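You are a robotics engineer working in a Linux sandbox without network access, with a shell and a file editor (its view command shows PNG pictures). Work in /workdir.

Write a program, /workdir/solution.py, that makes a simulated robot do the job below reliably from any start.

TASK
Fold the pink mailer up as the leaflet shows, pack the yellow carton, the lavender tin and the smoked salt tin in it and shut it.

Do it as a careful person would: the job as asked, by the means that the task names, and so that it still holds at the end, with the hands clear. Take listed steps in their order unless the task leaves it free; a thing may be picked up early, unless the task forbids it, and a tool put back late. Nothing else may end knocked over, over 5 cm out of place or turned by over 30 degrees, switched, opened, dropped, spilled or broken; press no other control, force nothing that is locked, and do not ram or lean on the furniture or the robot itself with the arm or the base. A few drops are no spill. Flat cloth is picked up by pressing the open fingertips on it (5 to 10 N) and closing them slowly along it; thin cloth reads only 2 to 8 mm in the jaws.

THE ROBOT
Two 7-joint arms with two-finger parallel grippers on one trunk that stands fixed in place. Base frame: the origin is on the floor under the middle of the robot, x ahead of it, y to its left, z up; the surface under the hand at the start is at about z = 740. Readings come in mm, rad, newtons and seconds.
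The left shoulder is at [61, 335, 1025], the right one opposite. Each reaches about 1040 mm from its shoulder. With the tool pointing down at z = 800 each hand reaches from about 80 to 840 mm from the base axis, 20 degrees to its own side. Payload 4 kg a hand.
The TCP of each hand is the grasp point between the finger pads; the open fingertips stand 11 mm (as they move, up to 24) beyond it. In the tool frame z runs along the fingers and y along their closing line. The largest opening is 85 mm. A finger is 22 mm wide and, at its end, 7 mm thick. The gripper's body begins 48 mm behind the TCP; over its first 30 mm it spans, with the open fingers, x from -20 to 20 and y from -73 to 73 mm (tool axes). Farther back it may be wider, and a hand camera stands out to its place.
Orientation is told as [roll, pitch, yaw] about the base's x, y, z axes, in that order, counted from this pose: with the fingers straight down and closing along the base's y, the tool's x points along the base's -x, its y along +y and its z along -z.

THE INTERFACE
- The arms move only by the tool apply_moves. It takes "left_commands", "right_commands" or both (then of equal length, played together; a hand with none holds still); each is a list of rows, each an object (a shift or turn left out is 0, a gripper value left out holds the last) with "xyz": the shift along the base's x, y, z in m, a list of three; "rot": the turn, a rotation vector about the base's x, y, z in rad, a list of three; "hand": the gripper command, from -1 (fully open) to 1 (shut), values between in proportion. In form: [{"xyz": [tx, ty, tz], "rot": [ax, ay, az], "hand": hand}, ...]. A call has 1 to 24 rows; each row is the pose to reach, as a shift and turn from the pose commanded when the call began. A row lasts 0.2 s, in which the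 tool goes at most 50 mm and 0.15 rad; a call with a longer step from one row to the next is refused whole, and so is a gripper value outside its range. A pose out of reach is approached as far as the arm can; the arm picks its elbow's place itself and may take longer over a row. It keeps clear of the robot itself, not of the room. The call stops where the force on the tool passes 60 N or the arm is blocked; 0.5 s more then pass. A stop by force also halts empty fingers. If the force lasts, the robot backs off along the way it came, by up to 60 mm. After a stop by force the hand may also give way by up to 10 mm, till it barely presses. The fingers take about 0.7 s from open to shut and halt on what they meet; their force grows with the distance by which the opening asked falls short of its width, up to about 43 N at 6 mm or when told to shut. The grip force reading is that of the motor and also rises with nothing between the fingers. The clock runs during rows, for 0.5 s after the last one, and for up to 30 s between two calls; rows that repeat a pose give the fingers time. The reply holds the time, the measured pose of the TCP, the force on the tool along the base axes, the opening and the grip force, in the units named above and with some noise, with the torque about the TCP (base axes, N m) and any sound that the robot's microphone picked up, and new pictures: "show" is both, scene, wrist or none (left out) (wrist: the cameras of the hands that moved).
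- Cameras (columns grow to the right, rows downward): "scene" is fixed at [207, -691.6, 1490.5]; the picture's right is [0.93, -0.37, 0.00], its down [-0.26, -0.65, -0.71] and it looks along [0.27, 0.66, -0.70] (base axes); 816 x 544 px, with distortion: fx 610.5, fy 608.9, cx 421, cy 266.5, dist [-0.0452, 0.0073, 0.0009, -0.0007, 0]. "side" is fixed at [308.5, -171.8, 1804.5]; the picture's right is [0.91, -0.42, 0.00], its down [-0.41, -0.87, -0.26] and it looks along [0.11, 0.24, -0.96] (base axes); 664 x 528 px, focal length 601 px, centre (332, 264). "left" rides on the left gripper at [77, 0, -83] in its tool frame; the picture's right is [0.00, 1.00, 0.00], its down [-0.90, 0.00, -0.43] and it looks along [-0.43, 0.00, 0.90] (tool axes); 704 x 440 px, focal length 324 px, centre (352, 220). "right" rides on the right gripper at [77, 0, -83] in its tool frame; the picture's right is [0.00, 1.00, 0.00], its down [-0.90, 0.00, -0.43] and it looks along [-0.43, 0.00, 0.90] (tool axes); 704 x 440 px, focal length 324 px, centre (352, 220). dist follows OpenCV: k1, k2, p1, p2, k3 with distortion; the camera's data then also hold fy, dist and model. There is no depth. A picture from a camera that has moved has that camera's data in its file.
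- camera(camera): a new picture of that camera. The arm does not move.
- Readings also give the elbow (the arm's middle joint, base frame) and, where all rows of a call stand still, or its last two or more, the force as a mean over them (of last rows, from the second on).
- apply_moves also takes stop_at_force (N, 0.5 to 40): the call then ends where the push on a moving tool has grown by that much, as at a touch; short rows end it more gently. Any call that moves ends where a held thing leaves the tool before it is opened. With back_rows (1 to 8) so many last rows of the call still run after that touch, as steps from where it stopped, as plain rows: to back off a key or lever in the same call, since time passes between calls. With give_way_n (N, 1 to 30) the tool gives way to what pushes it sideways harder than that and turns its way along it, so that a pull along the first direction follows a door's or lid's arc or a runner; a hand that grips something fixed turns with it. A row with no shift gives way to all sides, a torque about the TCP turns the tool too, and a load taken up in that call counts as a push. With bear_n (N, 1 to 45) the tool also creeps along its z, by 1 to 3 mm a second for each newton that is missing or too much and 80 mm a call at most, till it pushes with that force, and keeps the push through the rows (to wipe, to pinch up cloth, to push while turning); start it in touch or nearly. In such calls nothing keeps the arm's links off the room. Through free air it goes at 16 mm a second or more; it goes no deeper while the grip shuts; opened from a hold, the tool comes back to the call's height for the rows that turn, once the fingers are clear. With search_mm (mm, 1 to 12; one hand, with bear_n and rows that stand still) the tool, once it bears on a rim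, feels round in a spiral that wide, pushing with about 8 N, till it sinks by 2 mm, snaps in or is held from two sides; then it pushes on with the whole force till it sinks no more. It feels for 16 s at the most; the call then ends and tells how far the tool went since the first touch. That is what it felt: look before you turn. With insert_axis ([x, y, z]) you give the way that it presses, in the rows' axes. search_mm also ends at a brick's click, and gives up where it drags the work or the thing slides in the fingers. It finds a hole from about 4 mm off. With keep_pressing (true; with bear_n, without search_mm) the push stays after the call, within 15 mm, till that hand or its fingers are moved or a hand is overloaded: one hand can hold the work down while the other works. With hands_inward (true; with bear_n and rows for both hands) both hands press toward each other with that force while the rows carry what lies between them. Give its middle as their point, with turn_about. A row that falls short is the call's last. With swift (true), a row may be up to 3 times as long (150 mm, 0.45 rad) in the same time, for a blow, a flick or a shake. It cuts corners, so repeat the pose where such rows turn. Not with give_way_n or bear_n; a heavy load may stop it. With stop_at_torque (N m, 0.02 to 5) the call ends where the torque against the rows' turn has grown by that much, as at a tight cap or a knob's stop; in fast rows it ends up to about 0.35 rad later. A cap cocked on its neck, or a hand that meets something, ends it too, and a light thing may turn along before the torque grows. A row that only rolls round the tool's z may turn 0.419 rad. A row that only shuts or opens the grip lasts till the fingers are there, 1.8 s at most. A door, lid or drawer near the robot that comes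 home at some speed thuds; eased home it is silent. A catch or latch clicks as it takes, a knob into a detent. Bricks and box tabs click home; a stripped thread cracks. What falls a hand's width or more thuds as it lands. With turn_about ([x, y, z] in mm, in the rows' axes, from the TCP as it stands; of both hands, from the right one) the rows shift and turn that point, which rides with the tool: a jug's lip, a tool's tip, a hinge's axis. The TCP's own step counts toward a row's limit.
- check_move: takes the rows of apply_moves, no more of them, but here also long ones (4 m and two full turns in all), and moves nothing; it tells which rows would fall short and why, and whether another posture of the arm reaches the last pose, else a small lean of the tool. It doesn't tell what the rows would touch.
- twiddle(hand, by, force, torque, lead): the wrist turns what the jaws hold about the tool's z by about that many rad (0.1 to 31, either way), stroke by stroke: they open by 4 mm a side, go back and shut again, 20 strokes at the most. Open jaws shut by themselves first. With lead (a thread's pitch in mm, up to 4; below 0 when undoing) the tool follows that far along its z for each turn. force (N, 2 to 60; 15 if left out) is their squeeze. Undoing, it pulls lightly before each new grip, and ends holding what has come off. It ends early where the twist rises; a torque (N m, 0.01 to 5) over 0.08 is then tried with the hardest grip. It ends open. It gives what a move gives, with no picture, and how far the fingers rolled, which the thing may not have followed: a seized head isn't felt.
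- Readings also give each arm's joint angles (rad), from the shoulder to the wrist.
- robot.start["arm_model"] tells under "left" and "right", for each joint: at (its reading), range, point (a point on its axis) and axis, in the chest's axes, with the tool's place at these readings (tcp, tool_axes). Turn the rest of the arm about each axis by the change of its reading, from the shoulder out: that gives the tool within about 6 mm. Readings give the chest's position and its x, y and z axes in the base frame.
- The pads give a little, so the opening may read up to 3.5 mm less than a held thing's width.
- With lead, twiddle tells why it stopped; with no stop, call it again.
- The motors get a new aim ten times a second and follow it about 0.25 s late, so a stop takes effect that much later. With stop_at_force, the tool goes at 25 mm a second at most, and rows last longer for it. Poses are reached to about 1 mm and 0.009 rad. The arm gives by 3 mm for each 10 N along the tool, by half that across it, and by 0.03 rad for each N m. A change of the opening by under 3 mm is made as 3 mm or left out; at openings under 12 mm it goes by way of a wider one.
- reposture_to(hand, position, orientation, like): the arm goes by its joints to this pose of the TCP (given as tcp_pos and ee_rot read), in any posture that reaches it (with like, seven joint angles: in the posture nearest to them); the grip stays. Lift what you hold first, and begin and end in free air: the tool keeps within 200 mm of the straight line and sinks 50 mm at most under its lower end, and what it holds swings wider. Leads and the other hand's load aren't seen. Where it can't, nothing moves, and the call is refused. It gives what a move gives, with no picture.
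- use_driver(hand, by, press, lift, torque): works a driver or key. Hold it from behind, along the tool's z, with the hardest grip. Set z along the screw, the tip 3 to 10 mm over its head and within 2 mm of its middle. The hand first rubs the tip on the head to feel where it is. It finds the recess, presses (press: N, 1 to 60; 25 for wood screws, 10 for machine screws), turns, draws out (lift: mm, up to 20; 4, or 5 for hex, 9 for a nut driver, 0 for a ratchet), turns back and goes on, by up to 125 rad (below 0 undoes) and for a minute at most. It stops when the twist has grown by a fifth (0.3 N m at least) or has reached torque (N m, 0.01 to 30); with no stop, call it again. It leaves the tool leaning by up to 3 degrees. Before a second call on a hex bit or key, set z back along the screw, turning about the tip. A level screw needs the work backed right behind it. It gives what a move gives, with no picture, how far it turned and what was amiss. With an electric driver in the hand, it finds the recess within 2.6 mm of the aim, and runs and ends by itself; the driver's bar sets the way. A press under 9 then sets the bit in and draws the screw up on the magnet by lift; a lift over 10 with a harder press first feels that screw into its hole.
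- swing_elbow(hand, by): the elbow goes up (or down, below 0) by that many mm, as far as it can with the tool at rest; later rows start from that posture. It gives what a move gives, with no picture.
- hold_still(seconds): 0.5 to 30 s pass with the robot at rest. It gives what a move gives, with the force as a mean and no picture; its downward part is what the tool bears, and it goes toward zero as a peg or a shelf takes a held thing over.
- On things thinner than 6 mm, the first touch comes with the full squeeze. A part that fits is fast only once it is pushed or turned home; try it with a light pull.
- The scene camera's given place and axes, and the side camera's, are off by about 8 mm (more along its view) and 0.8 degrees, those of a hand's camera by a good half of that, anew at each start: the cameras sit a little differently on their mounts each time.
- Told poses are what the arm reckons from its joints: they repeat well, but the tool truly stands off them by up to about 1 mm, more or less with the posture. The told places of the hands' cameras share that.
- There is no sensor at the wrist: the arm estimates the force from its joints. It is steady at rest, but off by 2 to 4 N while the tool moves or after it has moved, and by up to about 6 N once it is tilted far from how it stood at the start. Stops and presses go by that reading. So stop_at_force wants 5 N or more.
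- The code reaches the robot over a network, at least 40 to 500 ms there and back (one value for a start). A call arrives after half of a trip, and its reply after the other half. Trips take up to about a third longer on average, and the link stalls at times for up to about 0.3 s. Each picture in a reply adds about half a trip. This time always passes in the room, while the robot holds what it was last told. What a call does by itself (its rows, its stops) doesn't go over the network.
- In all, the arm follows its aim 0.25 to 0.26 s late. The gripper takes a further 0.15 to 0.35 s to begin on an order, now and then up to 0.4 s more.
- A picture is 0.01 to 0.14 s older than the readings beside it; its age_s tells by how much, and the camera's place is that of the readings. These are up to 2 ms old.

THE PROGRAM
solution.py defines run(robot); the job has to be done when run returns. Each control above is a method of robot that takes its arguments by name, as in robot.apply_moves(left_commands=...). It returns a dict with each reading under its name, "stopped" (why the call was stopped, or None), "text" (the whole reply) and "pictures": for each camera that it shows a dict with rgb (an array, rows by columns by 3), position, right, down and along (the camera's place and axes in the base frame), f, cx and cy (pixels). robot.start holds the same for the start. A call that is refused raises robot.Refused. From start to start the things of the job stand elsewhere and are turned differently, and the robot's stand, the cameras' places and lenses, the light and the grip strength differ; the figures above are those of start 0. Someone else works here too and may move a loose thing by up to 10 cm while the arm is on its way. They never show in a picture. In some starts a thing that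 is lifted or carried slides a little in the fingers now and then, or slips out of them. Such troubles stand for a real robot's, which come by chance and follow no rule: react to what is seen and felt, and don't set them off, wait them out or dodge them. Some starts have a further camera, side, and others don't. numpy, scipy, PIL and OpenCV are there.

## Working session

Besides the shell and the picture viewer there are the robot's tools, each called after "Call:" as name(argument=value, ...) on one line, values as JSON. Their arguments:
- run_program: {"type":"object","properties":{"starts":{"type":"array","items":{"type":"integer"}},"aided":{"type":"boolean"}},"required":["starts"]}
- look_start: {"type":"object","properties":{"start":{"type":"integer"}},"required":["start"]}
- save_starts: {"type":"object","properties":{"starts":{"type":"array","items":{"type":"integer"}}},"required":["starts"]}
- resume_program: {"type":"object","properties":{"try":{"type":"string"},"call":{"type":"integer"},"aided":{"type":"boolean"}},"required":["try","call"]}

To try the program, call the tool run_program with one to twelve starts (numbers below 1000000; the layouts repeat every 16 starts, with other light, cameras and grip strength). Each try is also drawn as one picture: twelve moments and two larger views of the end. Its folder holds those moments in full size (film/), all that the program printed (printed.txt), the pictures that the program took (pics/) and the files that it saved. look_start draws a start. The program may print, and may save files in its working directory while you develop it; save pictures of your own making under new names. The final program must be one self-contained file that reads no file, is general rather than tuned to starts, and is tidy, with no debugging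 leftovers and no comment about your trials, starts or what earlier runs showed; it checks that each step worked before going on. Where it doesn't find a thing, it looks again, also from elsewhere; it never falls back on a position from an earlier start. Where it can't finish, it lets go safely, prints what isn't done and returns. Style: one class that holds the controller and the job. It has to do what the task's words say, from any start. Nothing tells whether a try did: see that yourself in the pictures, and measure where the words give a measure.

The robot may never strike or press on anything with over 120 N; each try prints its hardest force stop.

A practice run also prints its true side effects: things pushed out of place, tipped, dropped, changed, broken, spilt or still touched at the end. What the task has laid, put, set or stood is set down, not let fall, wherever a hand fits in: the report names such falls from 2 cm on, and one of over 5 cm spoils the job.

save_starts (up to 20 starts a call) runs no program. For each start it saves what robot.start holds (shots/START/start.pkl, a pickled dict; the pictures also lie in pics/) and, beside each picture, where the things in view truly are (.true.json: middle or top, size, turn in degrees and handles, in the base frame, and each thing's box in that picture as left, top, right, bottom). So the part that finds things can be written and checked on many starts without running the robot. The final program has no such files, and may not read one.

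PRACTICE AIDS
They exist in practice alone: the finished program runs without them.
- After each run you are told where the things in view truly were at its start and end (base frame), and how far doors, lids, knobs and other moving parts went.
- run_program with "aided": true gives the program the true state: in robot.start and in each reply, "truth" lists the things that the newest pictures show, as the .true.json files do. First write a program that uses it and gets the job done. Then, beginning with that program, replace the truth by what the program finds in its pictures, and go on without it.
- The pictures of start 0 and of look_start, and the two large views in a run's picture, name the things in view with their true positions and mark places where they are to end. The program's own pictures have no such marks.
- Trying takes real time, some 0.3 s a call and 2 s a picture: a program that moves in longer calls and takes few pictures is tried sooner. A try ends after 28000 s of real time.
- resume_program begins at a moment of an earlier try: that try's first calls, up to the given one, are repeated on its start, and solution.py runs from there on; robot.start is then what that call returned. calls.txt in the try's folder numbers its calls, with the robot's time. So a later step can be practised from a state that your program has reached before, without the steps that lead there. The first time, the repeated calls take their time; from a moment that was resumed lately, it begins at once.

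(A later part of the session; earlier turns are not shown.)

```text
truly, parts that move: pink mailer right outer wall turns from 90 (shut) to 0 (open) degrees: -0 at the start, -0 to 90.5 on the way, 89.5 at the end; pink mailer back wall turns from 90 (shut) to 0 (open) degrees: -0 at the start, -0.1 to 163.6 on the way, 91.2 at the end; pink mailer front wall turns from 90 (shut) to 0 (open) degrees: 0 at the start, 0 to 160.3 on the way, 89.2 at the end; pink mailer right back ear turns from 90 (shut) to 0 (open) degrees: 0 at the start, -78.8 to 160.4 on the way, 89.5 at the end; pink mailer right front ear turns from 90 (shut) to 0 (open) degrees: -0 at the start, -70.3 to 158.9 on the way, 89.5 at the end; pink mailer right wall top turns from 90 (shut) to 0 (open) degrees: 0 at the start, -0.7 to 98.9 on the way, 90.3 at the end; pink mailer right inner wall turns from 90 (shut) to 0 (open) degrees: 0 at the start, 0 to 107.9 on the way, 89 at the end; pink mailer left outer wall turns from 90 (shut) to 0 (open) degrees: -0 at the start, -0 to 90.4 on the way, 89.6 at the end
The mailer is folded, packed and shut.

start 203: the program ran to its end; ended at 592 s after 269 calls; force stops 0; side effects: none; picture: runs/088_start203/film.png
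truly, at the start (base frame, mm): pink mailer middle [399.0, 277.0, 741.0], turned -89.0 degrees; yellow carton middle [667.0, -112.0, 755.0], turned 92.0 degrees; pink mailer inside top [403.0, 277.0, 743.0], turned -89.0 degrees; lavender tin middle [507.0, -118.0, 756.0], turned 92.0 degrees; smoked salt tin middle [587.0, -115.0, 756.0], turned 92.0 degrees; orange prep tray middle [589.0, -115.0, 745.0], turned 92.0 degrees; pink mailer back wall middle [484.0, 277.0, 741.0], turned to -0.0 degrees (shut 90.0, open 0.0); pink mailer left back ear middle [481.0, 386.0, 741.0], turned to 0.0 degrees (shut 90.0, open 0.0); pink mailer left outer wall middle [398.0, 396.0, 741.0], turned to -0.0 degrees (shut 90.0, open 0.0); pink mailer left wall top middle [398.0, 429.0, 741.0], turned to 0.0 degrees (shut 90.0, open 0.0); pink mailer lid middle [566.0, 278.0, 741.0], turned to -0.0 degrees (shut 90.0, open 0.0); pink mailer front wall middle [315.0, 276.0, 741.0], turned to 0.0 degrees (shut 90.0, open 0.0); pink mailer left lid wing middle [566.0, 377.0, 741.0], turned to 0.0 degrees (shut 90.0, open 0.0); pink mailer left front ear middle [315.0, 385.0, 741.0], turned to -0.0 degrees (shut 90.0, open 0.0); pink mailer right back ear middle [483.0, 169.0, 741.0], turned to 0.0 degrees (shut 90.0, open 0.0); pink mailer left inner wall middle [397.0, 463.0, 741.0], turned to 0.0 degrees (shut 90.0, open 0.0)
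truly, at the end (base frame, mm): pink mailer middle [425.0, 233.0, 741.0], turned -91.0 degrees; yellow carton middle [402.0, 236.0, 754.0], turned 89.0 degrees; pink mailer inside top [429.0, 232.0, 743.0], turned -91.0 degrees; lavender tin middle [448.0, 280.0, 755.0], turned 91.0 degrees; smoked salt tin middle [448.0, 215.0, 755.0], turned 92.0 degrees; pink mailer right wall top middle [424.0, 147.0, 802.0], turned to 90.7 degrees (shut 90.0, open 0.0); pink mailer left wall top middle [425.0, 318.0, 802.0], turned to 92.7 degrees (shut 90.0, open 0.0); pink mailer right outer wall middle [424.0, 144.0, 772.0], turned to 89.5 degrees (shut 90.0, open 0.0); pink mailer right lid wing middle [425.0, 155.0, 778.0], turned to 89.0 degrees (shut 90.0, open 0.0); pink mailer left outer wall middle [425.0, 321.0, 772.0], turned to 89.6 degrees (shut 90.0, open 0.0); pink mailer left lid wing middle [426.0, 310.0, 778.0], turned to 89.8 degrees (shut 90.0, open 0.0); pink mailer right front ear middle [393.0, 148.0, 771.0], turned to 89.5 degrees (shut 90.0, open 0.0); pink mailer right inner wall middle [424.0, 151.0, 772.0], turned to 88.6 degrees (shut 90.0, open 0.0); pink mailer left front ear middle [395.0, 318.0, 771.0], turned to 89.5 degrees (shut 90.0, open 0.0); pink mailer left inner wall middle [425.0, 314.0, 772.0], turned to 86.6 degrees (shut 90.0, open 0.0); pink mailer right back ear middle [453.0, 147.0, 770.0], turned to 89.5 degrees (shut 90.0, open 0.0)
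truly, parts that move: pink mailer back wall turns from 90 (shut) to 0 (open) degrees: -0 at the start, -0.1 to 163.7 on the way, 91.2 at the end; pink mailer left back ear turns from 90 (shut) to 0 (open) degrees: 0 at the start, -78.8 to 158.5 on the way, 89.6 at the end; pink mailer left outer wall turns from 90 (shut) to 0 (open) degrees: -0 at the start, -0 to 90.4 on the way, 89.6 at the end; pink mailer left wall top turns from 90 (shut) to 0 (open) degrees: 0 at the start, -0.7 to 98.8 on the way, 92.7 at the end; pink mailer lid turns from 90 (shut) to 0 (open) degrees: -0 at the start, -1.9 to 91.3 on the way, 91.3 at the end; pink mailer front wall turns from 90 (shut) to 0 (open) degrees: 0 at the start, 0 to 159.9 on the way, 89.2 at the end; pink mailer left lid wing turns from 90 (shut) to 0 (open) degrees: 0 at the start, 0 to 167.5 on the way, 89.8 at the end; pink mailer left front ear turns from 90 (shut) to 0 (open) degrees: -0 at the start, -68.9 to 157.1 on the way, 89.5 at the end
The mailer is folded, packed and shut.
```

```bash
cd /workdir && md5sum solution.py old/final_v8.py && wc -l solution.py && ls runs/088_start200 && ls runs/088_start200/pics | tail -40
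```

```text
15e190c4896e38aa94ae10187aafb4f6  solution.py
15e190c4896e38aa94ae10187aafb4f6  old/final_v8.py
1447 solution.py
calls.txt
film
film.png
pics
printed.txt
solution.py
233_left.json
233_left.png
234_right.json
234_right.png
235_left.json
235_left.png
237_right.json
237_right.png
239_right.json
239_right.png
245_left.json
245_left.png
253_left.json
253_left.png
254_right.json
254_right.png
255_right.json
255_right.png
258_left.json
258_left.png
265_left.json
265_left.png
266_right.json
266_right.png
275_left.json
275_left.png
276_right.json
276_right.png
280_right.json
280_right.png
287_left.json
287_left.png
288_right.json
288_right.png
292_right.json
292_right.png
304_left.json
304_left.png
305_right.json
305_right.png
```

```bash
cd /workdir && cat runs/088_start200/printed.txt; cat mont.py
```

```text
The mailer is folded, packed and shut.
"""python3 mont.py RUN cols item...   item = name[:x0,y0,x1,y1]; tiles scaled to one size"""
import sys,cv2,numpy as np,glob
run,cols=sys.argv[1],int(sys.argv[2]); d=glob.glob('runs/%s*'%run)[0]; W=1400//cols; ims=[]
for it in sys.argv[3:]:
    n,_,c=it.partition(':'); f=(glob.glob('%s/pics/%s.png'%(d,n)) or glob.glob('%s/film/%s*.png'%(d,n)) or glob.glob('%s/%s.png'%(d,n)))[0]; a=cv2.imread(f)
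    if c: x0,y0,x1,y1=map(int,c.split(',')); a=a[y0:y1,x0:x1]
    a=cv2.resize(a,(W,int(a.shape[0]*W/a.shape[1])),interpolation=cv2.INTER_CUBIC); cv2.putText(a,n,(4,16),0,.55,(0,255,255),2); ims.append(a)
rows=[]
for i in range(0,len(ims),cols):
    r=ims[i:i+cols]; H=max(a.shape[0] for a in r); r=np.hstack([np.pad(a,((0,H-a.shape[0]),(0,0),(0,0))) for a in r]); rows.append(np.pad(r,((0,0),(0,W*cols-r.shape[1]),(0,0))))
cv2.imwrite('v/a.png',np.vstack(rows))
```

```bash
cd /workdir && ls runs/088_start200/pics | grep png | tr '\n' ' '; python3 mont.py 088_start200 3 233_left 234_right 237_right 239_right 245_left 253_left 254_right 255_right 258_left 265_left 266_right 305_right
```

```text
000_left.png 000_right.png 000_scene.png 000_side.png 005_left.png 006_right.png 009_left.png 010_right.png 012_left.png 013_right.png 017_right.png 028_left.png 029_right.png 034_left.png 051_left.png 052_right.png 056_left.png 074_left.png 075_right.png 079_right.png 088_left.png 089_right.png 093_right.png 107_left.png 108_right.png 111_left.png 124_left.png 125_right.png 130_right.png 136_right.png 156_left.png 157_right.png 160_left.png 166_left.png 184_left.png 185_right.png 187_right.png 189_right.png 196_left.png 203_left.png 204_right.png 205_right.png 208_right.png 210_right.png 216_left.png 224_left.png 225_right.png 226_left.png 233_left.png 234_right.png 235_left.png 237_right.png 239_right.png 245_left.png 253_left.png 254_right.png 255_right.png 258_left.png 265_left.png 266_right.png 275_left.png 276_right.png 280_right.png 287_left.png 288_right.png 292_right.png 304_left.png 305_right.png 
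```

View /workdir/v/a.png

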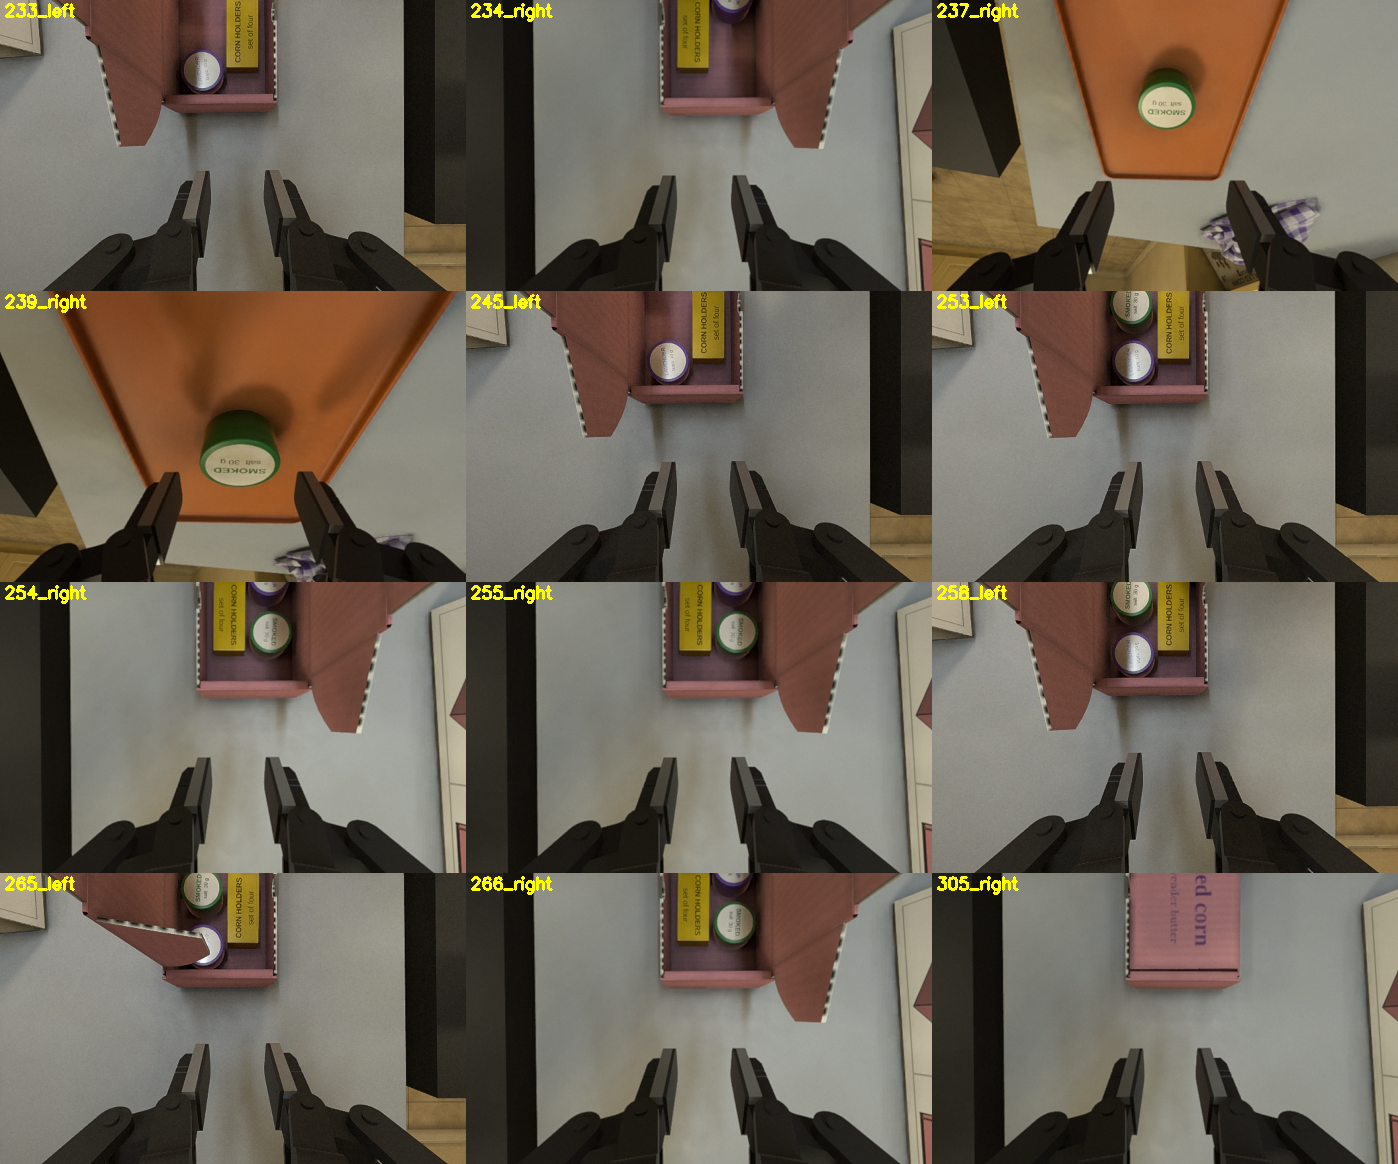

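Call:
run_program(starts=[204,205,206,207,208,209,210,211,212,213,214,215])

```text
start 204: the program ran to its end; ended at 547 s after 267 calls; force stops 0; side effects: none; picture: runs/089_start204/film.png
truly, at the start (base frame, mm): pink mailer middle [383.0, 133.0, 741.0], turned -62.0 degrees; yellow carton middle [497.0, -394.0, 755.0], turned 28.0 degrees; pink mailer inside top [386.0, 134.0, 743.0], turned -62.0 degrees; lavender tin middle [421.0, -253.0, 756.0], turned 28.0 degrees; smoked salt tin middle [459.0, -323.0, 756.0], turned 28.0 degrees; orange prep tray middle [460.0, -325.0, 745.0], turned 28.0 degrees; pink mailer right front ear middle [361.0, -3.0, 741.0], turned to -0.0 degrees (shut 90.0, open 0.0); pink mailer right outer wall middle [439.0, 28.0, 741.0], turned to -0.0 degrees (shut 90.0, open 0.0); pink mailer right wall top middle [455.0, -2.0, 741.0], turned to 0.0 degrees (shut 90.0, open 0.0); pink mailer front wall middle [309.0, 93.0, 741.0], turned to 0.0 degrees (shut 90.0, open 0.0); pink mailer right inner wall middle [471.0, -31.0, 741.0], turned to 0.0 degrees (shut 90.0, open 0.0); pink mailer right back ear middle [508.0, 76.0, 741.0], turned to 0.0 degrees (shut 90.0, open 0.0); napkin middle [626.0, -534.0, 757.0], its own corners [[604.0, -535.0, 740.0], [558.0, -607.0, 741.0], [653.0, -536.0, 741.0], [661.0, -410.0, 743.0]], 23% lying open; pink mailer back wall middle [457.0, 173.0, 741.0], turned to -0.0 degrees (shut 90.0, open 0.0); pink mailer left front ear middle [258.0, 189.0, 741.0], turned to -0.0 degrees (shut 90.0, open 0.0); pink mailer left outer wall middle [326.0, 237.0, 741.0], turned to -0.0 degrees (shut 90.0, open 0.0)
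truly, at the end (base frame, mm): pink mailer middle [424.0, 230.0, 741.0], turned -89.0 degrees; yellow carton middle [400.0, 229.0, 754.0], turned 90.0 degrees; pink mailer inside top [428.0, 230.0, 743.0], turned -89.0 degrees; lavender tin middle [445.0, 276.0, 755.0], turned 46.0 degrees; smoked salt tin middle [446.0, 211.0, 755.0], turned 28.0 degrees; pink mailer left wall top middle [423.0, 315.0, 802.0], turned to 93.6 degrees (shut 90.0, open 0.0); pink mailer right wall top middle [426.0, 145.0, 803.0], turned to 89.7 degrees (shut 90.0, open 0.0); pink mailer left outer wall middle [423.0, 319.0, 772.0], turned to 89.6 degrees (shut 90.0, open 0.0); pink mailer left lid wing middle [424.0, 308.0, 778.0], turned to 89.0 degrees (shut 90.0, open 0.0); pink mailer right outer wall middle [426.0, 142.0, 772.0], turned to 89.5 degrees (shut 90.0, open 0.0); pink mailer right lid wing middle [426.0, 153.0, 778.0], turned to 89.0 degrees (shut 90.0, open 0.0); pink mailer left front ear middle [392.0, 315.0, 771.0], turned to 89.5 degrees (shut 90.0, open 0.0); pink mailer left inner wall middle [423.0, 312.0, 772.0], turned to 85.7 degrees (shut 90.0, open 0.0); pink mailer right front ear middle [395.0, 145.0, 771.0], turned to 89.5 degrees (shut 90.0, open 0.0); pink mailer right inner wall middle [425.0, 149.0, 773.0], turned to 89.6 degrees (shut 90.0, open 0.0); pink mailer left back ear middle [452.0, 316.0, 770.0], turned to 89.5 degrees (shut 90.0, open 0.0)
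truly, parts that move: pink mailer right front ear turns from 90 (shut) to 0 (open) degrees: -0 at the start, -71.6 to 154.8 on the way, 89.5 at the end; pink mailer right outer wall turns from 90 (shut) to 0 (open) degrees: -0 at the start, -0 to 90.5 on the way, 89.5 at the end; pink mailer right wall top turns from 90 (shut) to 0 (open) degrees: 0 at the start, -0.6 to 98.8 on the way, 89.7 at the end; pink mailer front wall turns from 90 (shut) to 0 (open) degrees: 0 at the start, 0 to 160.7 on the way, 89.2 at the end; pink mailer right inner wall turns from 90 (shut) to 0 (open) degrees: 0 at the start, 0 to 111.2 on the way, 89.6 at the end; pink mailer right back ear turns from 90 (shut) to 0 (open) degrees: 0 at the start, -78.8 to 166.1 on the way, 89.5 at the end; pink mailer back wall turns from 90 (shut) to 0 (open) degrees: -0 at the start, -0.1 to 163.6 on the way, 91.2 at the end; pink mailer left front ear turns from 90 (shut) to 0 (open) degrees: -0 at the start, -71.6 to 158.3 on the way, 89.5 at the end
The mailer is folded, packed and shut.

start 205: the program ran to its end; ended at 551 s after 265 calls; force stops 0; side effects: none; picture: runs/089_start205/film.png
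truly, at the start (base frame, mm): pink mailer middle [426.0, 306.0, 741.0], turned -57.0 degrees; yellow carton middle [515.0, -32.0, 755.0], turned -97.0 degrees; pink mailer inside top [429.0, 308.0, 743.0], turned -57.0 degrees; lavender tin middle [674.0, -53.0, 756.0], turned -97.0 degrees; smoked salt tin middle [595.0, -42.0, 756.0], turned -97.0 degrees; pink mailer back wall middle [497.0, 352.0, 741.0], turned to -0.0 degrees (shut 90.0, open 0.0); pink mailer lid middle [566.0, 396.0, 741.0], turned to -0.0 degrees (shut 90.0, open 0.0); pink mailer left back ear middle [437.0, 442.0, 741.0], turned to 0.0 degrees (shut 90.0, open 0.0); pink mailer left lid wing middle [513.0, 480.0, 741.0], turned to 0.0 degrees (shut 90.0, open 0.0); pink mailer right back ear middle [555.0, 259.0, 741.0], turned to 0.0 degrees (shut 90.0, open 0.0); pink mailer right lid wing middle [621.0, 313.0, 741.0], turned to 0.0 degrees (shut 90.0, open 0.0); pink mailer tuck flap middle [633.0, 439.0, 741.0], turned to -0.0 degrees (shut 90.0, open 0.0); pink mailer left outer wall middle [361.0, 405.0, 741.0], turned to -0.0 degrees (shut 90.0, open 0.0); pink mailer right outer wall middle [490.0, 206.0, 741.0], turned to -0.0 degrees (shut 90.0, open 0.0); pink mailer left wall top middle [343.0, 434.0, 741.0], turned to 0.0 degrees (shut 90.0, open 0.0); pink mailer front wall middle [355.0, 260.0, 741.0], turned to 0.0 degrees (shut 90.0, open 0.0)
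truly, at the end (base frame, mm): pink mailer middle [425.0, 233.0, 741.0], turned -90.0 degrees; yellow carton middle [401.0, 235.0, 754.0], turned -91.0 degrees; pink mailer inside top [429.0, 233.0, 743.0], turned -90.0 degrees; lavender tin middle [447.0, 280.0, 755.0], turned -100.0 degrees; smoked salt tin middle [447.0, 215.0, 755.0], turned -99.0 degrees; pink mailer right wall top middle [425.0, 148.0, 803.0], turned to 90.0 degrees (shut 90.0, open 0.0); pink mailer left wall top middle [426.0, 319.0, 802.0], turned to 93.2 degrees (shut 90.0, open 0.0); pink mailer right outer wall middle [425.0, 145.0, 772.0], turned to 89.5 degrees (shut 90.0, open 0.0); pink mailer right lid wing middle [426.0, 156.0, 778.0], turned to 89.0 degrees (shut 90.0, open 0.0); pink mailer left outer wall middle [426.0, 322.0, 772.0], turned to 89.6 degrees (shut 90.0, open 0.0); pink mailer left lid wing middle [426.0, 311.0, 778.0], turned to 89.0 degrees (shut 90.0, open 0.0); pink mailer right front ear middle [394.0, 149.0, 771.0], turned to 89.5 degrees (shut 90.0, open 0.0); pink mailer right inner wall middle [425.0, 152.0, 773.0], turned to 89.3 degrees (shut 90.0, open 0.0); pink mailer left front ear middle [395.0, 319.0, 771.0], turned to 89.5 degrees (shut 90.0, open 0.0); pink mailer left inner wall middle [426.0, 315.0, 772.0], turned to 86.2 degrees (shut 90.0, open 0.0); pink mailer right back ear middle [454.0, 148.0, 770.0], turned to 89.5 degrees (shut 90.0, open 0.0)
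truly, parts that move: pink mailer back wall turns from 90 (shut) to 0 (open) degrees: -0 at the start, -0.1 to 163.7 on the way, 91.2 at the end; pink mailer lid turns from 90 (shut) to 0 (open) degrees: -0 at the start, -3.1 to 91.3 on the way, 91.3 at the end; pink mailer left back ear turns from 90 (shut) to 0 (open) degrees: 0 at the start, -78.8 to 158.1 on the way, 89.5 at the end; pink mailer left lid wing turns from 90 (shut) to 0 (open) degrees: 0 at the start, 0 to 164.3 on the way, 89 at the end; pink mailer right back ear turns from 90 (shut) to 0 (open) degrees: 0 at the start, -78.8 to 172 on the way, 89.5 at the end; pink mailer right lid wing turns from 90 (shut) to 0 (open) degrees: 0 at the start, -0.1 to 163.2 on the way, 89 at the end; pink mailer tuck flap turns from 90 (shut) to 0 (open) degrees: -0 at the start, -0 to 123.8 on the way, 88.3 at the end; pink mailer left outer wall turns from 90 (shut) to 0 (open) degrees: -0 at the start, -0 to 90.4 on the way, 89.6 at the end
The mailer is folded, packed and shut.

start 206: the program ran to its end; ended at 538 s after 269 calls; force stops 0; side effects: none; picture: runs/089_start206/film.png
truly, at the start (base frame, mm): pink mailer middle [465.0, 305.0, 741.0], turned -155.0 degrees; yellow carton middle [426.0, -188.0, 755.0], turned -18.0 degrees; pink mailer inside top [466.0, 302.0, 743.0], turned -155.0 degrees; lavender tin middle [476.0, -36.0, 756.0], turned -18.0 degrees; smoked salt tin middle [451.0, -112.0, 756.0], turned -18.0 degrees; orange prep tray middle [450.0, -114.0, 745.0], turned -18.0 degrees; pink mailer front wall middle [429.0, 381.0, 741.0], turned to 0.0 degrees (shut 90.0, open 0.0); pink mailer tuck flap middle [570.0, 82.0, 741.0], turned to -0.0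 degrees (shut 90.0, open 0.0); pink mailer right front ear middle [331.0, 334.0, 741.0], turned to -0.0 degrees (shut 90.0, open 0.0); pink mailer right outer wall middle [357.0, 254.0, 741.0], turned to -0.0 degrees (shut 90.0, open 0.0); pink mailer back wall middle [501.0, 229.0, 741.0], turned to -0.0 degrees (shut 90.0, open 0.0); pink mailer left front ear middle [527.0, 427.0, 741.0], turned to -0.0 degrees (shut 90.0, open 0.0); pink mailer right wall top middle [326.0, 240.0, 741.0], turned to -0.0 degrees (shut 90.0, open 0.0); pink mailer left outer wall middle [572.0, 356.0, 741.0], turned to -0.0 degrees (shut 90.0, open 0.0); pink mailer right back ear middle [402.0, 184.0, 741.0], turned to 0.0 degrees (shut 90.0, open 0.0); pink mailer right lid wing middle [446.0, 111.0, 741.0], turned to 0.0 degrees (shut 90.0, open 0.0)
truly, at the end (base frame, mm): pink mailer middle [424.0, 233.0, 741.0], turned -90.0 degrees; yellow carton middle [400.0, 233.0, 754.0], turned 90.0 degrees; pink mailer inside top [428.0, 233.0, 743.0], turned -90.0 degrees; lavender tin middle [448.0, 281.0, 755.0], turned -16.0 degrees; smoked salt tin middle [447.0, 215.0, 755.0], turned -17.0 degrees; pink mailer right wall top middle [425.0, 147.0, 803.0], turned to 90.2 degrees (shut 90.0, open 0.0); pink mailer left wall top middle [423.0, 318.0, 802.0], turned to 92.9 degrees (shut 90.0, open 0.0); pink mailer right outer wall middle [425.0, 144.0, 772.0], turned to 89.5 degrees (shut 90.0, open 0.0); pink mailer right lid wing middle [425.0, 155.0, 778.0], turned to 89.0 degrees (shut 90.0, open 0.0); pink mailer left outer wall middle [423.0, 321.0, 772.0], turned to 89.6 degrees (shut 90.0, open 0.0); pink mailer left lid wing middle [424.0, 310.0, 778.0], turned to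 89.0 degrees (shut 90.0, open 0.0); pink mailer right front ear middle [394.0, 147.0, 771.0], turned to 89.5 degrees (shut 90.0, open 0.0); pink mailer right inner wall middle [425.0, 151.0, 773.0], turned to 89.1 degrees (shut 90.0, open 0.0); pink mailer left front ear middle [393.0, 318.0, 771.0], turned to 89.5 degrees (shut 90.0, open 0.0); pink mailer left inner wall middle [423.0, 314.0, 772.0], turned to 86.4 degrees (shut 90.0, open 0.0); pink mailer right back ear middle [454.0, 148.0, 770.0], turned to 89.5 degrees (shut 90.0, open 0.0)
truly, parts that move: pink mailer front wall turns from 90 (shut) to 0 (open) degrees: 0 at the start, 0 to 159.9 on the way, 89.2 at the end; pink mailer tuck flap turns from 90 (shut) to 0 (open) degrees: -0 at the start, -0 to 124.3 on the way, 88.3 at the end; pink mailer right front ear turns from 90 (shut) to 0 (open) degrees: -0 at the start, -68.8 to 161 on the way, 89.5 at the end; pink mailer right outer wall turns from 90 (shut) to 0 (open) degrees: -0 at the start, -0 to 90.5 on the way, 89.5 at the end; pink mailer back wall turns from 90 (shut) to 0 (open) degrees: -0 at the start, -0 to 163.7 on the way, 91.2 at the end; pink mailer left front ear turns from 90 (shut) to 0 (open) degrees: -0 at the start, -68.8 to 159 on the way, 89.5 at the end; pink mailer right wall top turns from 90 (shut) to 0 (open) degrees: -0 at the start, -0.6 to 98.9 on the way, 90.2 at the end; pink mailer left outer wall turns from 90 (shut) to 0 (open) degrees: -0 at the start, -0 to 90.4 on the way, 89.6 at the end
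The mailer is folded, packed and shut.

start 207: the program ran to its end; ended at 569 s after 270 calls; force stops 0; side effects: none; picture: runs/089_start207/film.png
truly, at the start (base frame, mm): pink mailer middle [440.0, 183.0, 741.0], turned -78.0 degrees; yellow carton middle [488.0, -304.0, 755.0], turned 7.0 degrees; pink mailer inside top [444.0, 184.0, 743.0], turned -78.0 degrees; lavender tin middle [468.0, -146.0, 756.0], turned 7.0 degrees; smoked salt tin middle [478.0, -225.0, 756.0], turned 7.0 degrees; orange prep tray middle [478.0, -227.0, 745.0], turned 7.0 degrees; pink mailer back wall middle [523.0, 201.0, 741.0], turned to -0.0 degrees (shut 90.0, open 0.0); pink mailer left back ear middle [499.0, 307.0, 741.0], turned to 0.0 degrees (shut 90.0, open 0.0); pink mailer left outer wall middle [415.0, 300.0, 741.0], turned to -0.0 degrees (shut 90.0, open 0.0); pink mailer lid middle [604.0, 218.0, 741.0], turned to -0.0 degrees (shut 90.0, open 0.0); pink mailer left lid wing middle [583.0, 315.0, 741.0], turned to 0.0 degrees (shut 90.0, open 0.0); pink mailer left wall top middle [408.0, 333.0, 741.0], turned to 0.0 degrees (shut 90.0, open 0.0); pink mailer right back ear middle [544.0, 94.0, 741.0], turned to 0.0 degrees (shut 90.0, open 0.0); pink mailer front wall middle [358.0, 166.0, 741.0], turned to 0.0 degrees (shut 90.0, open 0.0); pink mailer left front ear middle [336.0, 272.0, 741.0], turned to -0.0 degrees (shut 90.0, open 0.0); pink mailer left inner wall middle [401.0, 365.0, 741.0], turned to 0.0 degrees (shut 90.0, open 0.0)
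truly, at the end (base frame, mm): pink mailer middle [426.0, 232.0, 741.0], turned -90.0 degrees; yellow carton middle [405.0, 234.0, 754.0], turned 89.0 degrees; pink mailer inside top [430.0, 232.0, 743.0], turned -90.0 degrees; lavender tin middle [448.0, 278.0, 755.0], turned 8.0 degrees; smoked salt tin middle [449.0, 213.0, 755.0], turned 7.0 degrees; pink mailer right wall top middle [426.0, 147.0, 803.0], turned to 90.1 degrees (shut 90.0, open 0.0); pink mailer left wall top middle [425.0, 317.0, 802.0], turned to 92.8 degrees (shut 90.0, open 0.0); pink mailer right outer wall middle [426.0, 144.0, 772.0], turned to 89.5 degrees (shut 90.0, open 0.0); pink mailer right lid wing middle [426.0, 156.0, 778.0], turned to 91.2 degrees (shut 90.0, open 0.0); pink mailer left outer wall middle [425.0, 321.0, 772.0], turned to 89.6 degrees (shut 90.0, open 0.0); pink mailer left lid wing middle [426.0, 309.0, 778.0], turned to 89.0 degrees (shut 90.0, open 0.0); pink mailer right front ear middle [395.0, 147.0, 771.0], turned to 89.5 degrees (shut 90.0, open 0.0); pink mailer right inner wall middle [426.0, 151.0, 773.0], turned to 89.3 degrees (shut 90.0, open 0.0); pink mailer left front ear middle [395.0, 317.0, 771.0], turned to 89.5 degrees (shut 90.0, open 0.0); pink mailer left inner wall middle [425.0, 313.0, 772.0], turned to 86.5 degrees (shut 90.0, open 0.0); pink mailer right back ear middle [455.0, 147.0, 770.0], turned to 89.5 degrees (shut 90.0, open 0.0)
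truly, parts that move: pink mailer back wall turns from 90 (shut) to 0 (open) degrees: -0 at the start, -0.1 to 163.6 on the way, 91.2 at the end; pink mailer left back ear turns from 90 (shut) to 0 (open) degrees: 0 at the start, -78.8 to 158.3 on the way, 89.5 at the end; pink mailer left outer wall turns from 90 (shut) to 0 (open) degrees: -0 at the start, -0 to 90.4 on the way, 89.6 at the end; pink mailer lid turns from 90 (shut) to 0 (open) degrees: -0 at the start, -2.6 to 91.3 on the way, 91.3 at the end; pink mailer left lid wing turns from 90 (shut) to 0 (open) degrees: 0 at the start, 0 to 164.4 on the way, 89 at the end; pink mailer left wall top turns from 90 (shut) to 0 (open) degrees: 0 at the start, -0.6 to 99.3 on the way, 92.8 at the end; pink mailer right back ear turns from 90 (shut) to 0 (open) degrees: 0 at the start, -78.8 to 170.6 on the way, 89.5 at the end; pink mailer front wall turns from 90 (shut) to 0 (open) degrees: 0 at the start, 0 to 159.7 on the way, 89.2 at the end
The mailer is folded, packed and shut.

start 208: the program ran to its end; ended at 516 s after 266 calls; force stops 0; side effects: none; picture: runs/089_start208/film.png
truly, at the start (base frame, mm): pink mailer middle [374.0, 139.0, 741.0], turned -60.0 degrees; yellow carton middle [477.0, -216.0, 755.0], turned 172.0 degrees; pink mailer inside top [377.0, 141.0, 743.0], turned -60.0 degrees; lavender tin middle [455.0, -375.0, 756.0], turned 172.0 degrees; smoked salt tin middle [466.0, -296.0, 756.0], turned 172.0 degrees; orange prep tray middle [467.0, -294.0, 745.0], turned 172.0 degrees; pink mailer right lid wing middle [569.0, 136.0, 741.0], turned to 0.0 degrees (shut 90.0, open 0.0); pink mailer lid middle [519.0, 222.0, 741.0], turned to -0.0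 degrees (shut 90.0, open 0.0); pink mailer back wall middle [447.0, 181.0, 741.0], turned to -0.0 degrees (shut 90.0, open 0.0); pink mailer right back ear middle [500.0, 86.0, 741.0], turned to 0.0 degrees (shut 90.0, open 0.0); pink mailer tuck flap middle [588.0, 261.0, 741.0], turned to -0.0 degrees (shut 90.0, open 0.0); napkin middle [626.0, -484.0, 757.0], its own corners [[604.0, -485.0, 740.0], [558.0, -557.0, 741.0], [653.0, -486.0, 741.0], [661.0, -360.0, 743.0]], 23% lying open; pink mailer right outer wall middle [432.0, 36.0, 741.0], turned to -0.0 degrees (shut 90.0, open 0.0); pink mailer left lid wing middle [471.0, 309.0, 741.0], turned to 0.0 degrees (shut 90.0, open 0.0); pink mailer left back ear middle [393.0, 275.0, 741.0], turned to 0.0 degrees (shut 90.0, open 0.0); pink mailer right wall top middle [449.0, 6.0, 741.0], turned to 0.0 degrees (shut 90.0, open 0.0)
truly, at the end (base frame, mm): pink mailer middle [423.0, 231.0, 741.0], turned -89.0 degrees; yellow carton middle [400.0, 231.0, 754.0], turned -89.0 degrees; pink mailer inside top [427.0, 231.0, 743.0], turned -89.0 degrees; lavender tin middle [445.0, 277.0, 755.0], turned 171.0 degrees; smoked salt tin middle [446.0, 212.0, 755.0], turned 172.0 degrees; pink mailer right wall top middle [424.0, 146.0, 803.0], turned to 90.2 degrees (shut 90.0, open 0.0); pink mailer left wall top middle [422.0, 316.0, 802.0], turned to 93.1 degrees (shut 90.0, open 0.0); pink mailer right outer wall middle [424.0, 143.0, 772.0], turned to 89.5 degrees (shut 90.0, open 0.0); pink mailer left outer wall middle [422.0, 320.0, 772.0], turned to 89.6 degrees (shut 90.0, open 0.0); pink mailer left lid wing middle [423.0, 309.0, 778.0], turned to 89.0 degrees (shut 90.0, open 0.0); pink mailer right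 lid wing middle [425.0, 154.0, 778.0], turned to 90.3 degrees (shut 90.0, open 0.0); pink mailer right front ear middle [394.0, 146.0, 771.0], turned to 89.5 degrees (shut 90.0, open 0.0); pink mailer left front ear middle [392.0, 316.0, 771.0], turned to 89.5 degrees (shut 90.0, open 0.0); pink mailer right inner wall middle [424.0, 150.0, 773.0], turned to 89.1 degrees (shut 90.0, open 0.0); pink mailer left inner wall middle [423.0, 313.0, 772.0], turned to 86.2 degrees (shut 90.0, open 0.0); pink mailer left back ear middle [452.0, 317.0, 770.0], turned to 89.5 degrees (shut 90.0, open 0.0)
truly, parts that move: pink mailer right lid wing turns from 90 (shut) to 0 (open) degrees: 0 at the start, -0.2 to 165.2 on the way, 90.3 at the end; pink mailer lid turns from 90 (shut) to 0 (open) degrees: -0 at the start, -2.4 to 91.3 on the way, 91.3 at the end; pink mailer back wall turns from 90 (shut) to 0 (open) degrees: -0 at the start, -0.1 to 163.7 on the way, 91.2 at the end; pink mailer right back ear turns from 90 (shut) to 0 (open) degrees: 0 at the start, -78.8 to 169.6 on the way, 89.5 at the end; pink mailer tuck flap turns from 90 (shut) to 0 (open) degrees: -0 at the start, -0 to 126.1 on the way, 88.3 at the end; pink mailer right outer wall turns from 90 (shut) to 0 (open) degrees: -0 at the start, -0 to 90.4 on the way, 89.5 at the end; pink mailer left lid wing turns from 90 (shut) to 0 (open) degrees: 0 at the start, 0 to 165.2 on the way, 89 at the end; pink mailer left back ear turns from 90 (shut) to 0 (open) degrees: 0 at the start, -78.8 to 159.7 on the way, 89.5 at the end
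The mailer is folded, packed and shut.

start 209: the program ran to its end; ended at 569 s after 277 calls; force stops 1, the hardest at 60 N; side effects: none; picture: runs/089_start209/film.png
truly, at the start (base frame, mm): pink mailer middle [446.0, 102.0, 741.0], turned -86.0 degrees; yellow carton middle [746.0, -187.0, 755.0], turned 111.0 degrees; pink mailer inside top [450.0, 102.0, 743.0], turned -86.0 degrees; lavender tin middle [596.0, -244.0, 756.0], turned 111.0 degrees; smoked salt tin middle [671.0, -215.0, 756.0], turned 111.0 degrees; pink mailer left back ear middle [521.0, 216.0, 741.0], turned to 0.0 degrees (shut 90.0, open 0.0); pink mailer back wall middle [531.0, 108.0, 741.0], turned to -0.0 degrees (shut 90.0, open 0.0); pink mailer left outer wall middle [437.0, 220.0, 741.0], turned to -0.0 degrees (shut 90.0, open 0.0); pink mailer left lid wing middle [606.0, 214.0, 741.0], turned to 0.0 degrees (shut 90.0, open 0.0); pink mailer lid middle [613.0, 114.0, 741.0], turned to -0.0 degrees (shut 90.0, open 0.0); pink mailer left wall top middle [435.0, 254.0, 741.0], turned to 0.0 degrees (shut 90.0, open 0.0); pink mailer left inner wall middle [432.0, 287.0, 741.0], turned to 0.0 degrees (shut 90.0, open 0.0); pink mailer right inner wall middle [460.0, -84.0, 741.0], turned to 0.0 degrees (shut 90.0, open 0.0); pink mailer left front ear middle [355.0, 204.0, 741.0], turned to -0.0 degrees (shut 90.0, open 0.0); pink mailer front wall middle [362.0, 95.0, 741.0], turned to 0.0 degrees (shut 90.0, open 0.0); pink mailer right back ear middle [537.0, 0.0, 741.0], turned to 0.0 degrees (shut 90.0, open 0.0)
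truly, at the end (base frame, mm): pink mailer middle [421.0, 230.0, 741.0], turned -89.0 degrees; yellow carton middle [397.0, 230.0, 754.0], turned -90.0 degrees; pink mailer inside top [425.0, 230.0, 743.0], turned -89.0 degrees; lavender tin middle [440.0, 276.0, 755.0], turned 115.0 degrees; smoked salt tin middle [442.0, 211.0, 755.0], turned 112.0 degrees; pink mailer left wall top middle [419.0, 315.0, 802.0], turned to 92.9 degrees (shut 90.0, open 0.0); pink mailer right wall top middle [422.0, 145.0, 803.0], turned to 90.3 degrees (shut 90.0, open 0.0); pink mailer left outer wall middle [419.0, 318.0, 772.0], turned to 89.6 degrees (shut 90.0, open 0.0); pink mailer left lid wing middle [421.0, 307.0, 778.0], turned to 89.0 degrees (shut 90.0, open 0.0); pink mailer right outer wall middle [422.0, 141.0, 772.0], turned to 89.5 degrees (shut 90.0, open 0.0); pink mailer right lid wing middle [423.0, 152.0, 778.0], turned to 89.0 degrees (shut 90.0, open 0.0); pink mailer right front ear middle [392.0, 144.0, 771.0], turned to 89.5 degrees (shut 90.0, open 0.0); pink mailer left front ear middle [389.0, 314.0, 771.0], turned to 89.5 degrees (shut 90.0, open 0.0); pink mailer left inner wall middle [420.0, 311.0, 772.0], turned to 86.4 degrees (shut 90.0, open 0.0); pink mailer right inner wall middle [422.0, 148.0, 772.0], turned to 89.0 degrees (shut 90.0, open 0.0); pink mailer left back ear middle [449.0, 315.0, 770.0], turned to 89.5 degrees (shut 90.0, open 0.0)
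truly, parts that move: pink mailer left back ear turns from 90 (shut) to 0 (open) degrees: 0 at the start, -78.8 to 157.4 on the way, 89.5 at the end; pink mailer back wall turns from 90 (shut) to 0 (open) degrees: -0 at the start, -0 to 163.8 on the way, 91.2 at the end; pink mailer left outer wall turns from 90 (shut) to 0 (open) degrees: -0 at the start, -0 to 90.4 on the way, 89.6 at the end; pink mailer left lid wing turns from 90 (shut) to 0 (open) degrees: 0 at the start, 0 to 164 on the way, 89 at the end; pink mailer lid turns from 90 (shut) to 0 (open) degrees: -0 at the start, -1.8 to 91.3 on the way, 91.3 at the end; pink mailer left wall top turns from 90 (shut) to 0 (open) degrees: 0 at the start, -0.5 to 99 on the way, 92.9 at the end; pink mailer left inner wall turns from 90 (shut) to 0 (open) degrees: 0 at the start, 0 to 109.5 on the way, 86.4 at the end; pink mailer right inner wall turns from 90 (shut) to 0 (open) degrees: 0 at the start, 0 to 109.9 on the way, 89 at the end
folding the right ears: stopped in row 14 (left hand): the force on the tool passed its limit at 60 N (the readings are from after the stop); the commanded pose is now the measured one
The mailer is folded, packed and shut.

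start 210: the program ran to its end; ended at 638 s after 310 calls; force stops 0; side effects: none; picture: runs/089_start210/film.png
truly, at the start (base frame, mm): pink mailer middle [371.0, 316.0, 741.0], turned -135.0 degrees; yellow carton middle [416.0, -217.0, 755.0], turned 20.0 degrees; pink mailer inside top [373.0, 313.0, 743.0], turned -135.0 degrees; lavender tin middle [362.0, -67.0, 756.0], turned 20.0 degrees; smoked salt tin middle [389.0, -142.0, 756.0], turned 20.0 degrees; orange prep tray middle [389.0, -144.0, 745.0], turned 20.0 degrees; pink mailer right lid wing middle [419.0, 127.0, 741.0], turned to 0.0 degrees (shut 90.0, open 0.0); mailer leaflet middle [717.0, 320.0, 873.0], turned -80.0 degrees; pink mailer left back ear middle [506.0, 334.0, 741.0], turned to 0.0 degrees (shut 90.0, open 0.0); pink mailer left outer wall middle [455.0, 400.0, 741.0], turned to -0.0 degrees (shut 90.0, open 0.0); pink mailer left wall top middle [479.0, 424.0, 741.0], turned to 0.0 degrees (shut 90.0, open 0.0); pink mailer left inner wall middle [502.0, 448.0, 741.0], turned to 0.0 degrees (shut 90.0, open 0.0); pink mailer right back ear middle [352.0, 181.0, 741.0], turned to 0.0 degrees (shut 90.0, open 0.0); pink mailer left lid wing middle [559.0, 268.0, 741.0], turned to 0.0 degrees (shut 90.0, open 0.0); pink mailer back wall middle [430.0, 256.0, 741.0], turned to -0.0 degrees (shut 90.0, open 0.0); pink mailer left front ear middle [389.0, 452.0, 741.0], turned to -0.0 degrees (shut 90.0, open 0.0)
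truly, at the end (base frame, mm): pink mailer middle [426.0, 232.0, 741.0], turned -91.0 degrees; yellow carton middle [402.0, 234.0, 754.0], turned 89.0 degrees; pink mailer inside top [430.0, 232.0, 743.0], turned -91.0 degrees; lavender tin middle [449.0, 279.0, 755.0], turned 18.0 degrees; smoked salt tin middle [444.0, 214.0, 755.0], turned 7.0 degrees; pink mailer right wall top middle [424.0, 147.0, 803.0], turned to 90.1 degrees (shut 90.0, open 0.0); pink mailer left wall top middle [427.0, 318.0, 802.0], turned to 92.7 degrees (shut 90.0, open 0.0); pink mailer left outer wall middle [427.0, 321.0, 772.0], turned to 89.6 degrees (shut 90.0, open 0.0); pink mailer right outer wall middle [424.0, 144.0, 772.0], turned to 89.5 degrees (shut 90.0, open 0.0); pink mailer left lid wing middle [428.0, 310.0, 778.0], turned to 89.0 degrees (shut 90.0, open 0.0); pink mailer right lid wing middle [425.0, 155.0, 778.0], turned to 89.5 degrees (shut 90.0, open 0.0); pink mailer left inner wall middle [427.0, 314.0, 772.0], turned to 86.6 degrees (shut 90.0, open 0.0); pink mailer lid middle [426.0, 232.0, 800.0], turned to 91.3 degrees (shut 90.0, open 0.0); pink mailer front wall middle [371.0, 233.0, 772.0], turned to 89.2 degrees (shut 90.0, open 0.0); pink mailer tuck flap middle [374.0, 233.0, 771.0], turned to 88.3 degrees (shut 90.0, open 0.0); pink mailer back wall middle [479.0, 232.0, 772.0], turned to 91.2 degrees (shut 90.0, open 0.0)
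truly, parts that move: pink mailer right lid wing turns from 90 (shut) to 0 (open) degrees: 0 at the start, 0 to 166.8 on the way, 89.5 at the end; pink mailer left back ear turns from 90 (shut) to 0 (open) degrees: 0 at the start, -78.8 to 156.8 on the way, 89.5 at the end; pink mailer left outer wall turns from 90 (shut) to 0 (open) degrees: -0 at the start, -0 to 90.4 on the way, 89.6 at the end; pink mailer left wall top turns from 90 (shut) to 0 (open) degrees: 0 at the start, -0.6 to 98.9 on the way, 92.7 at the end; pink mailer left inner wall turns from 90 (shut) to 0 (open) degrees: 0 at the start, 0 to 109.7 on the way, 86.6 at the end; pink mailer right back ear turns from 90 (shut) to 0 (open) degrees: 0 at the start, -78.8 to 165 on the way, 89.5 at the end; pink mailer left lid wing turns from 90 (shut) to 0 (open) degrees: 0 at the start, 0 to 165 on the way, 89 at the end; pink mailer back wall turns from 90 (shut) to 0 (open) degrees: -0 at the start, -0.1 to 163.8 on the way, 91.2 at the end
packing the smoked salt tin: stopped in row 5 (right hand): the held thing left the tool; the commanded pose is now the measured one
The mailer is folded, packed and shut.

start 211: the program ran to its end; ended at 579 s after 316 calls; force stops 0; side effects: none; picture: runs/089_start211/film.png
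truly, at the start (base frame, mm): pink mailer middle [416.0, 162.0, 741.0], turned -83.0 degrees; yellow carton middle [493.0, -188.0, 755.0], turned 102.0 degrees; pink mailer inside top [420.0, 163.0, 743.0], turned -83.0 degrees; lavender tin middle [337.0, -221.0, 756.0], turned 102.0 degrees; smoked salt tin middle [415.0, -205.0, 756.0], turned 102.0 degrees; orange prep tray middle [417.0, -204.0, 745.0], turned 102.0 degrees; pink mailer right inner wall middle [440.0, -22.0, 741.0], turned to 0.0 degrees (shut 90.0, open 0.0); pink mailer back wall middle [500.0, 173.0, 741.0], turned to -0.0 degrees (shut 90.0, open 0.0); pink mailer front wall middle [333.0, 152.0, 741.0], turned to 0.0 degrees (shut 90.0, open 0.0); pink mailer left outer wall middle [401.0, 280.0, 741.0], turned to -0.0 degrees (shut 90.0, open 0.0); pink mailer right outer wall middle [431.0, 44.0, 741.0], turned to -0.0 degrees (shut 90.0, open 0.0); pink mailer right wall top middle [436.0, 11.0, 741.0], turned to 0.0 degrees (shut 90.0, open 0.0); pink mailer left back ear middle [485.0, 281.0, 741.0], turned to 0.0 degrees (shut 90.0, open 0.0); pink mailer right back ear middle [512.0, 65.0, 741.0], turned to 0.0 degrees (shut 90.0, open 0.0); pink mailer left front ear middle [320.0, 260.0, 741.0], turned to -0.0 degrees (shut 90.0, open 0.0); pink mailer right front ear middle [348.0, 44.0, 741.0], turned to -0.0 degrees (shut 90.0, open 0.0)
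truly, at the end (base frame, mm): pink mailer middle [424.0, 236.0, 741.0], turned -91.0 degrees; yellow carton middle [402.0, 239.0, 754.0], turned 88.0 degrees; pink mailer inside top [428.0, 236.0, 743.0], turned -91.0 degrees; lavender tin middle [450.0, 282.0, 755.0], turned 136.0 degrees; smoked salt tin middle [447.0, 218.0, 755.0], turned 111.0 degrees; pink mailer right wall top middle [422.0, 151.0, 803.0], turned to 89.6 degrees (shut 90.0, open 0.0); pink mailer left wall top middle [427.0, 321.0, 802.0], turned to 92.8 degrees (shut 90.0, open 0.0); pink mailer right outer wall middle [422.0, 147.0, 772.0], turned to 89.5 degrees (shut 90.0, open 0.0); pink mailer right lid wing middle [423.0, 159.0, 778.0], turned to 90.4 degrees (shut 90.0, open 0.0); pink mailer left outer wall middle [427.0, 324.0, 772.0], turned to 89.6 degrees (shut 90.0, open 0.0); pink mailer right inner wall middle [422.0, 155.0, 773.0], turned to 89.7 degrees (shut 90.0, open 0.0); pink mailer left lid wing middle [427.0, 313.0, 778.0], turned to 89.0 degrees (shut 90.0, open 0.0); pink mailer left front ear middle [396.0, 322.0, 771.0], turned to 89.5 degrees (shut 90.0, open 0.0); pink mailer left inner wall middle [426.0, 317.0, 772.0], turned to 86.6 degrees (shut 90.0, open 0.0); pink mailer left back ear middle [456.0, 320.0, 770.0], turned to 89.5 degrees (shut 90.0, open 0.0); pink mailer lid middle [425.0, 236.0, 800.0], turned to 91.3 degrees (shut 90.0, open 0.0)
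truly, parts that move: pink mailer right inner wall turns from 90 (shut) to 0 (open) degrees: 0 at the start, 0 to 111 on the way, 89.7 at the end; pink mailer back wall turns from 90 (shut) to 0 (open) degrees: -0 at the start, -0.1 to 163.6 on the way, 91.2 at the end; pink mailer front wall turns from 90 (shut) to 0 (open) degrees: 0 at the start, 0 to 160.4 on the way, 89.2 at the end; pink mailer left outer wall turns from 90 (shut) to 0 (open) degrees: -0 at the start, -0 to 90.4 on the way, 89.6 at the end; pink mailer right outer wall turns from 90 (shut) to 0 (open) degrees: -0 at the start, -0 to 90.5 on the way, 89.5 at the end; pink mailer right wall top turns from 90 (shut) to 0 (open) degrees: 0 at the start, -0.7 to 99.2 on the way, 89.6 at the end; pink mailer left back ear turns from 90 (shut) to 0 (open) degrees: 0 at the start, -78.8 to 156.1 on the way, 89.5 at the end; pink mailer right back ear turns from 90 (shut) to 0 (open) degrees: 0 at the start, -78.8 to 168.3 on the way, 89.5 at the end
The mailer is folded, packed and shut.

start 212: the program ran to its end; ended at 559 s after 275 calls; force stops 0; side effects: none; picture: runs/089_start212/film.png
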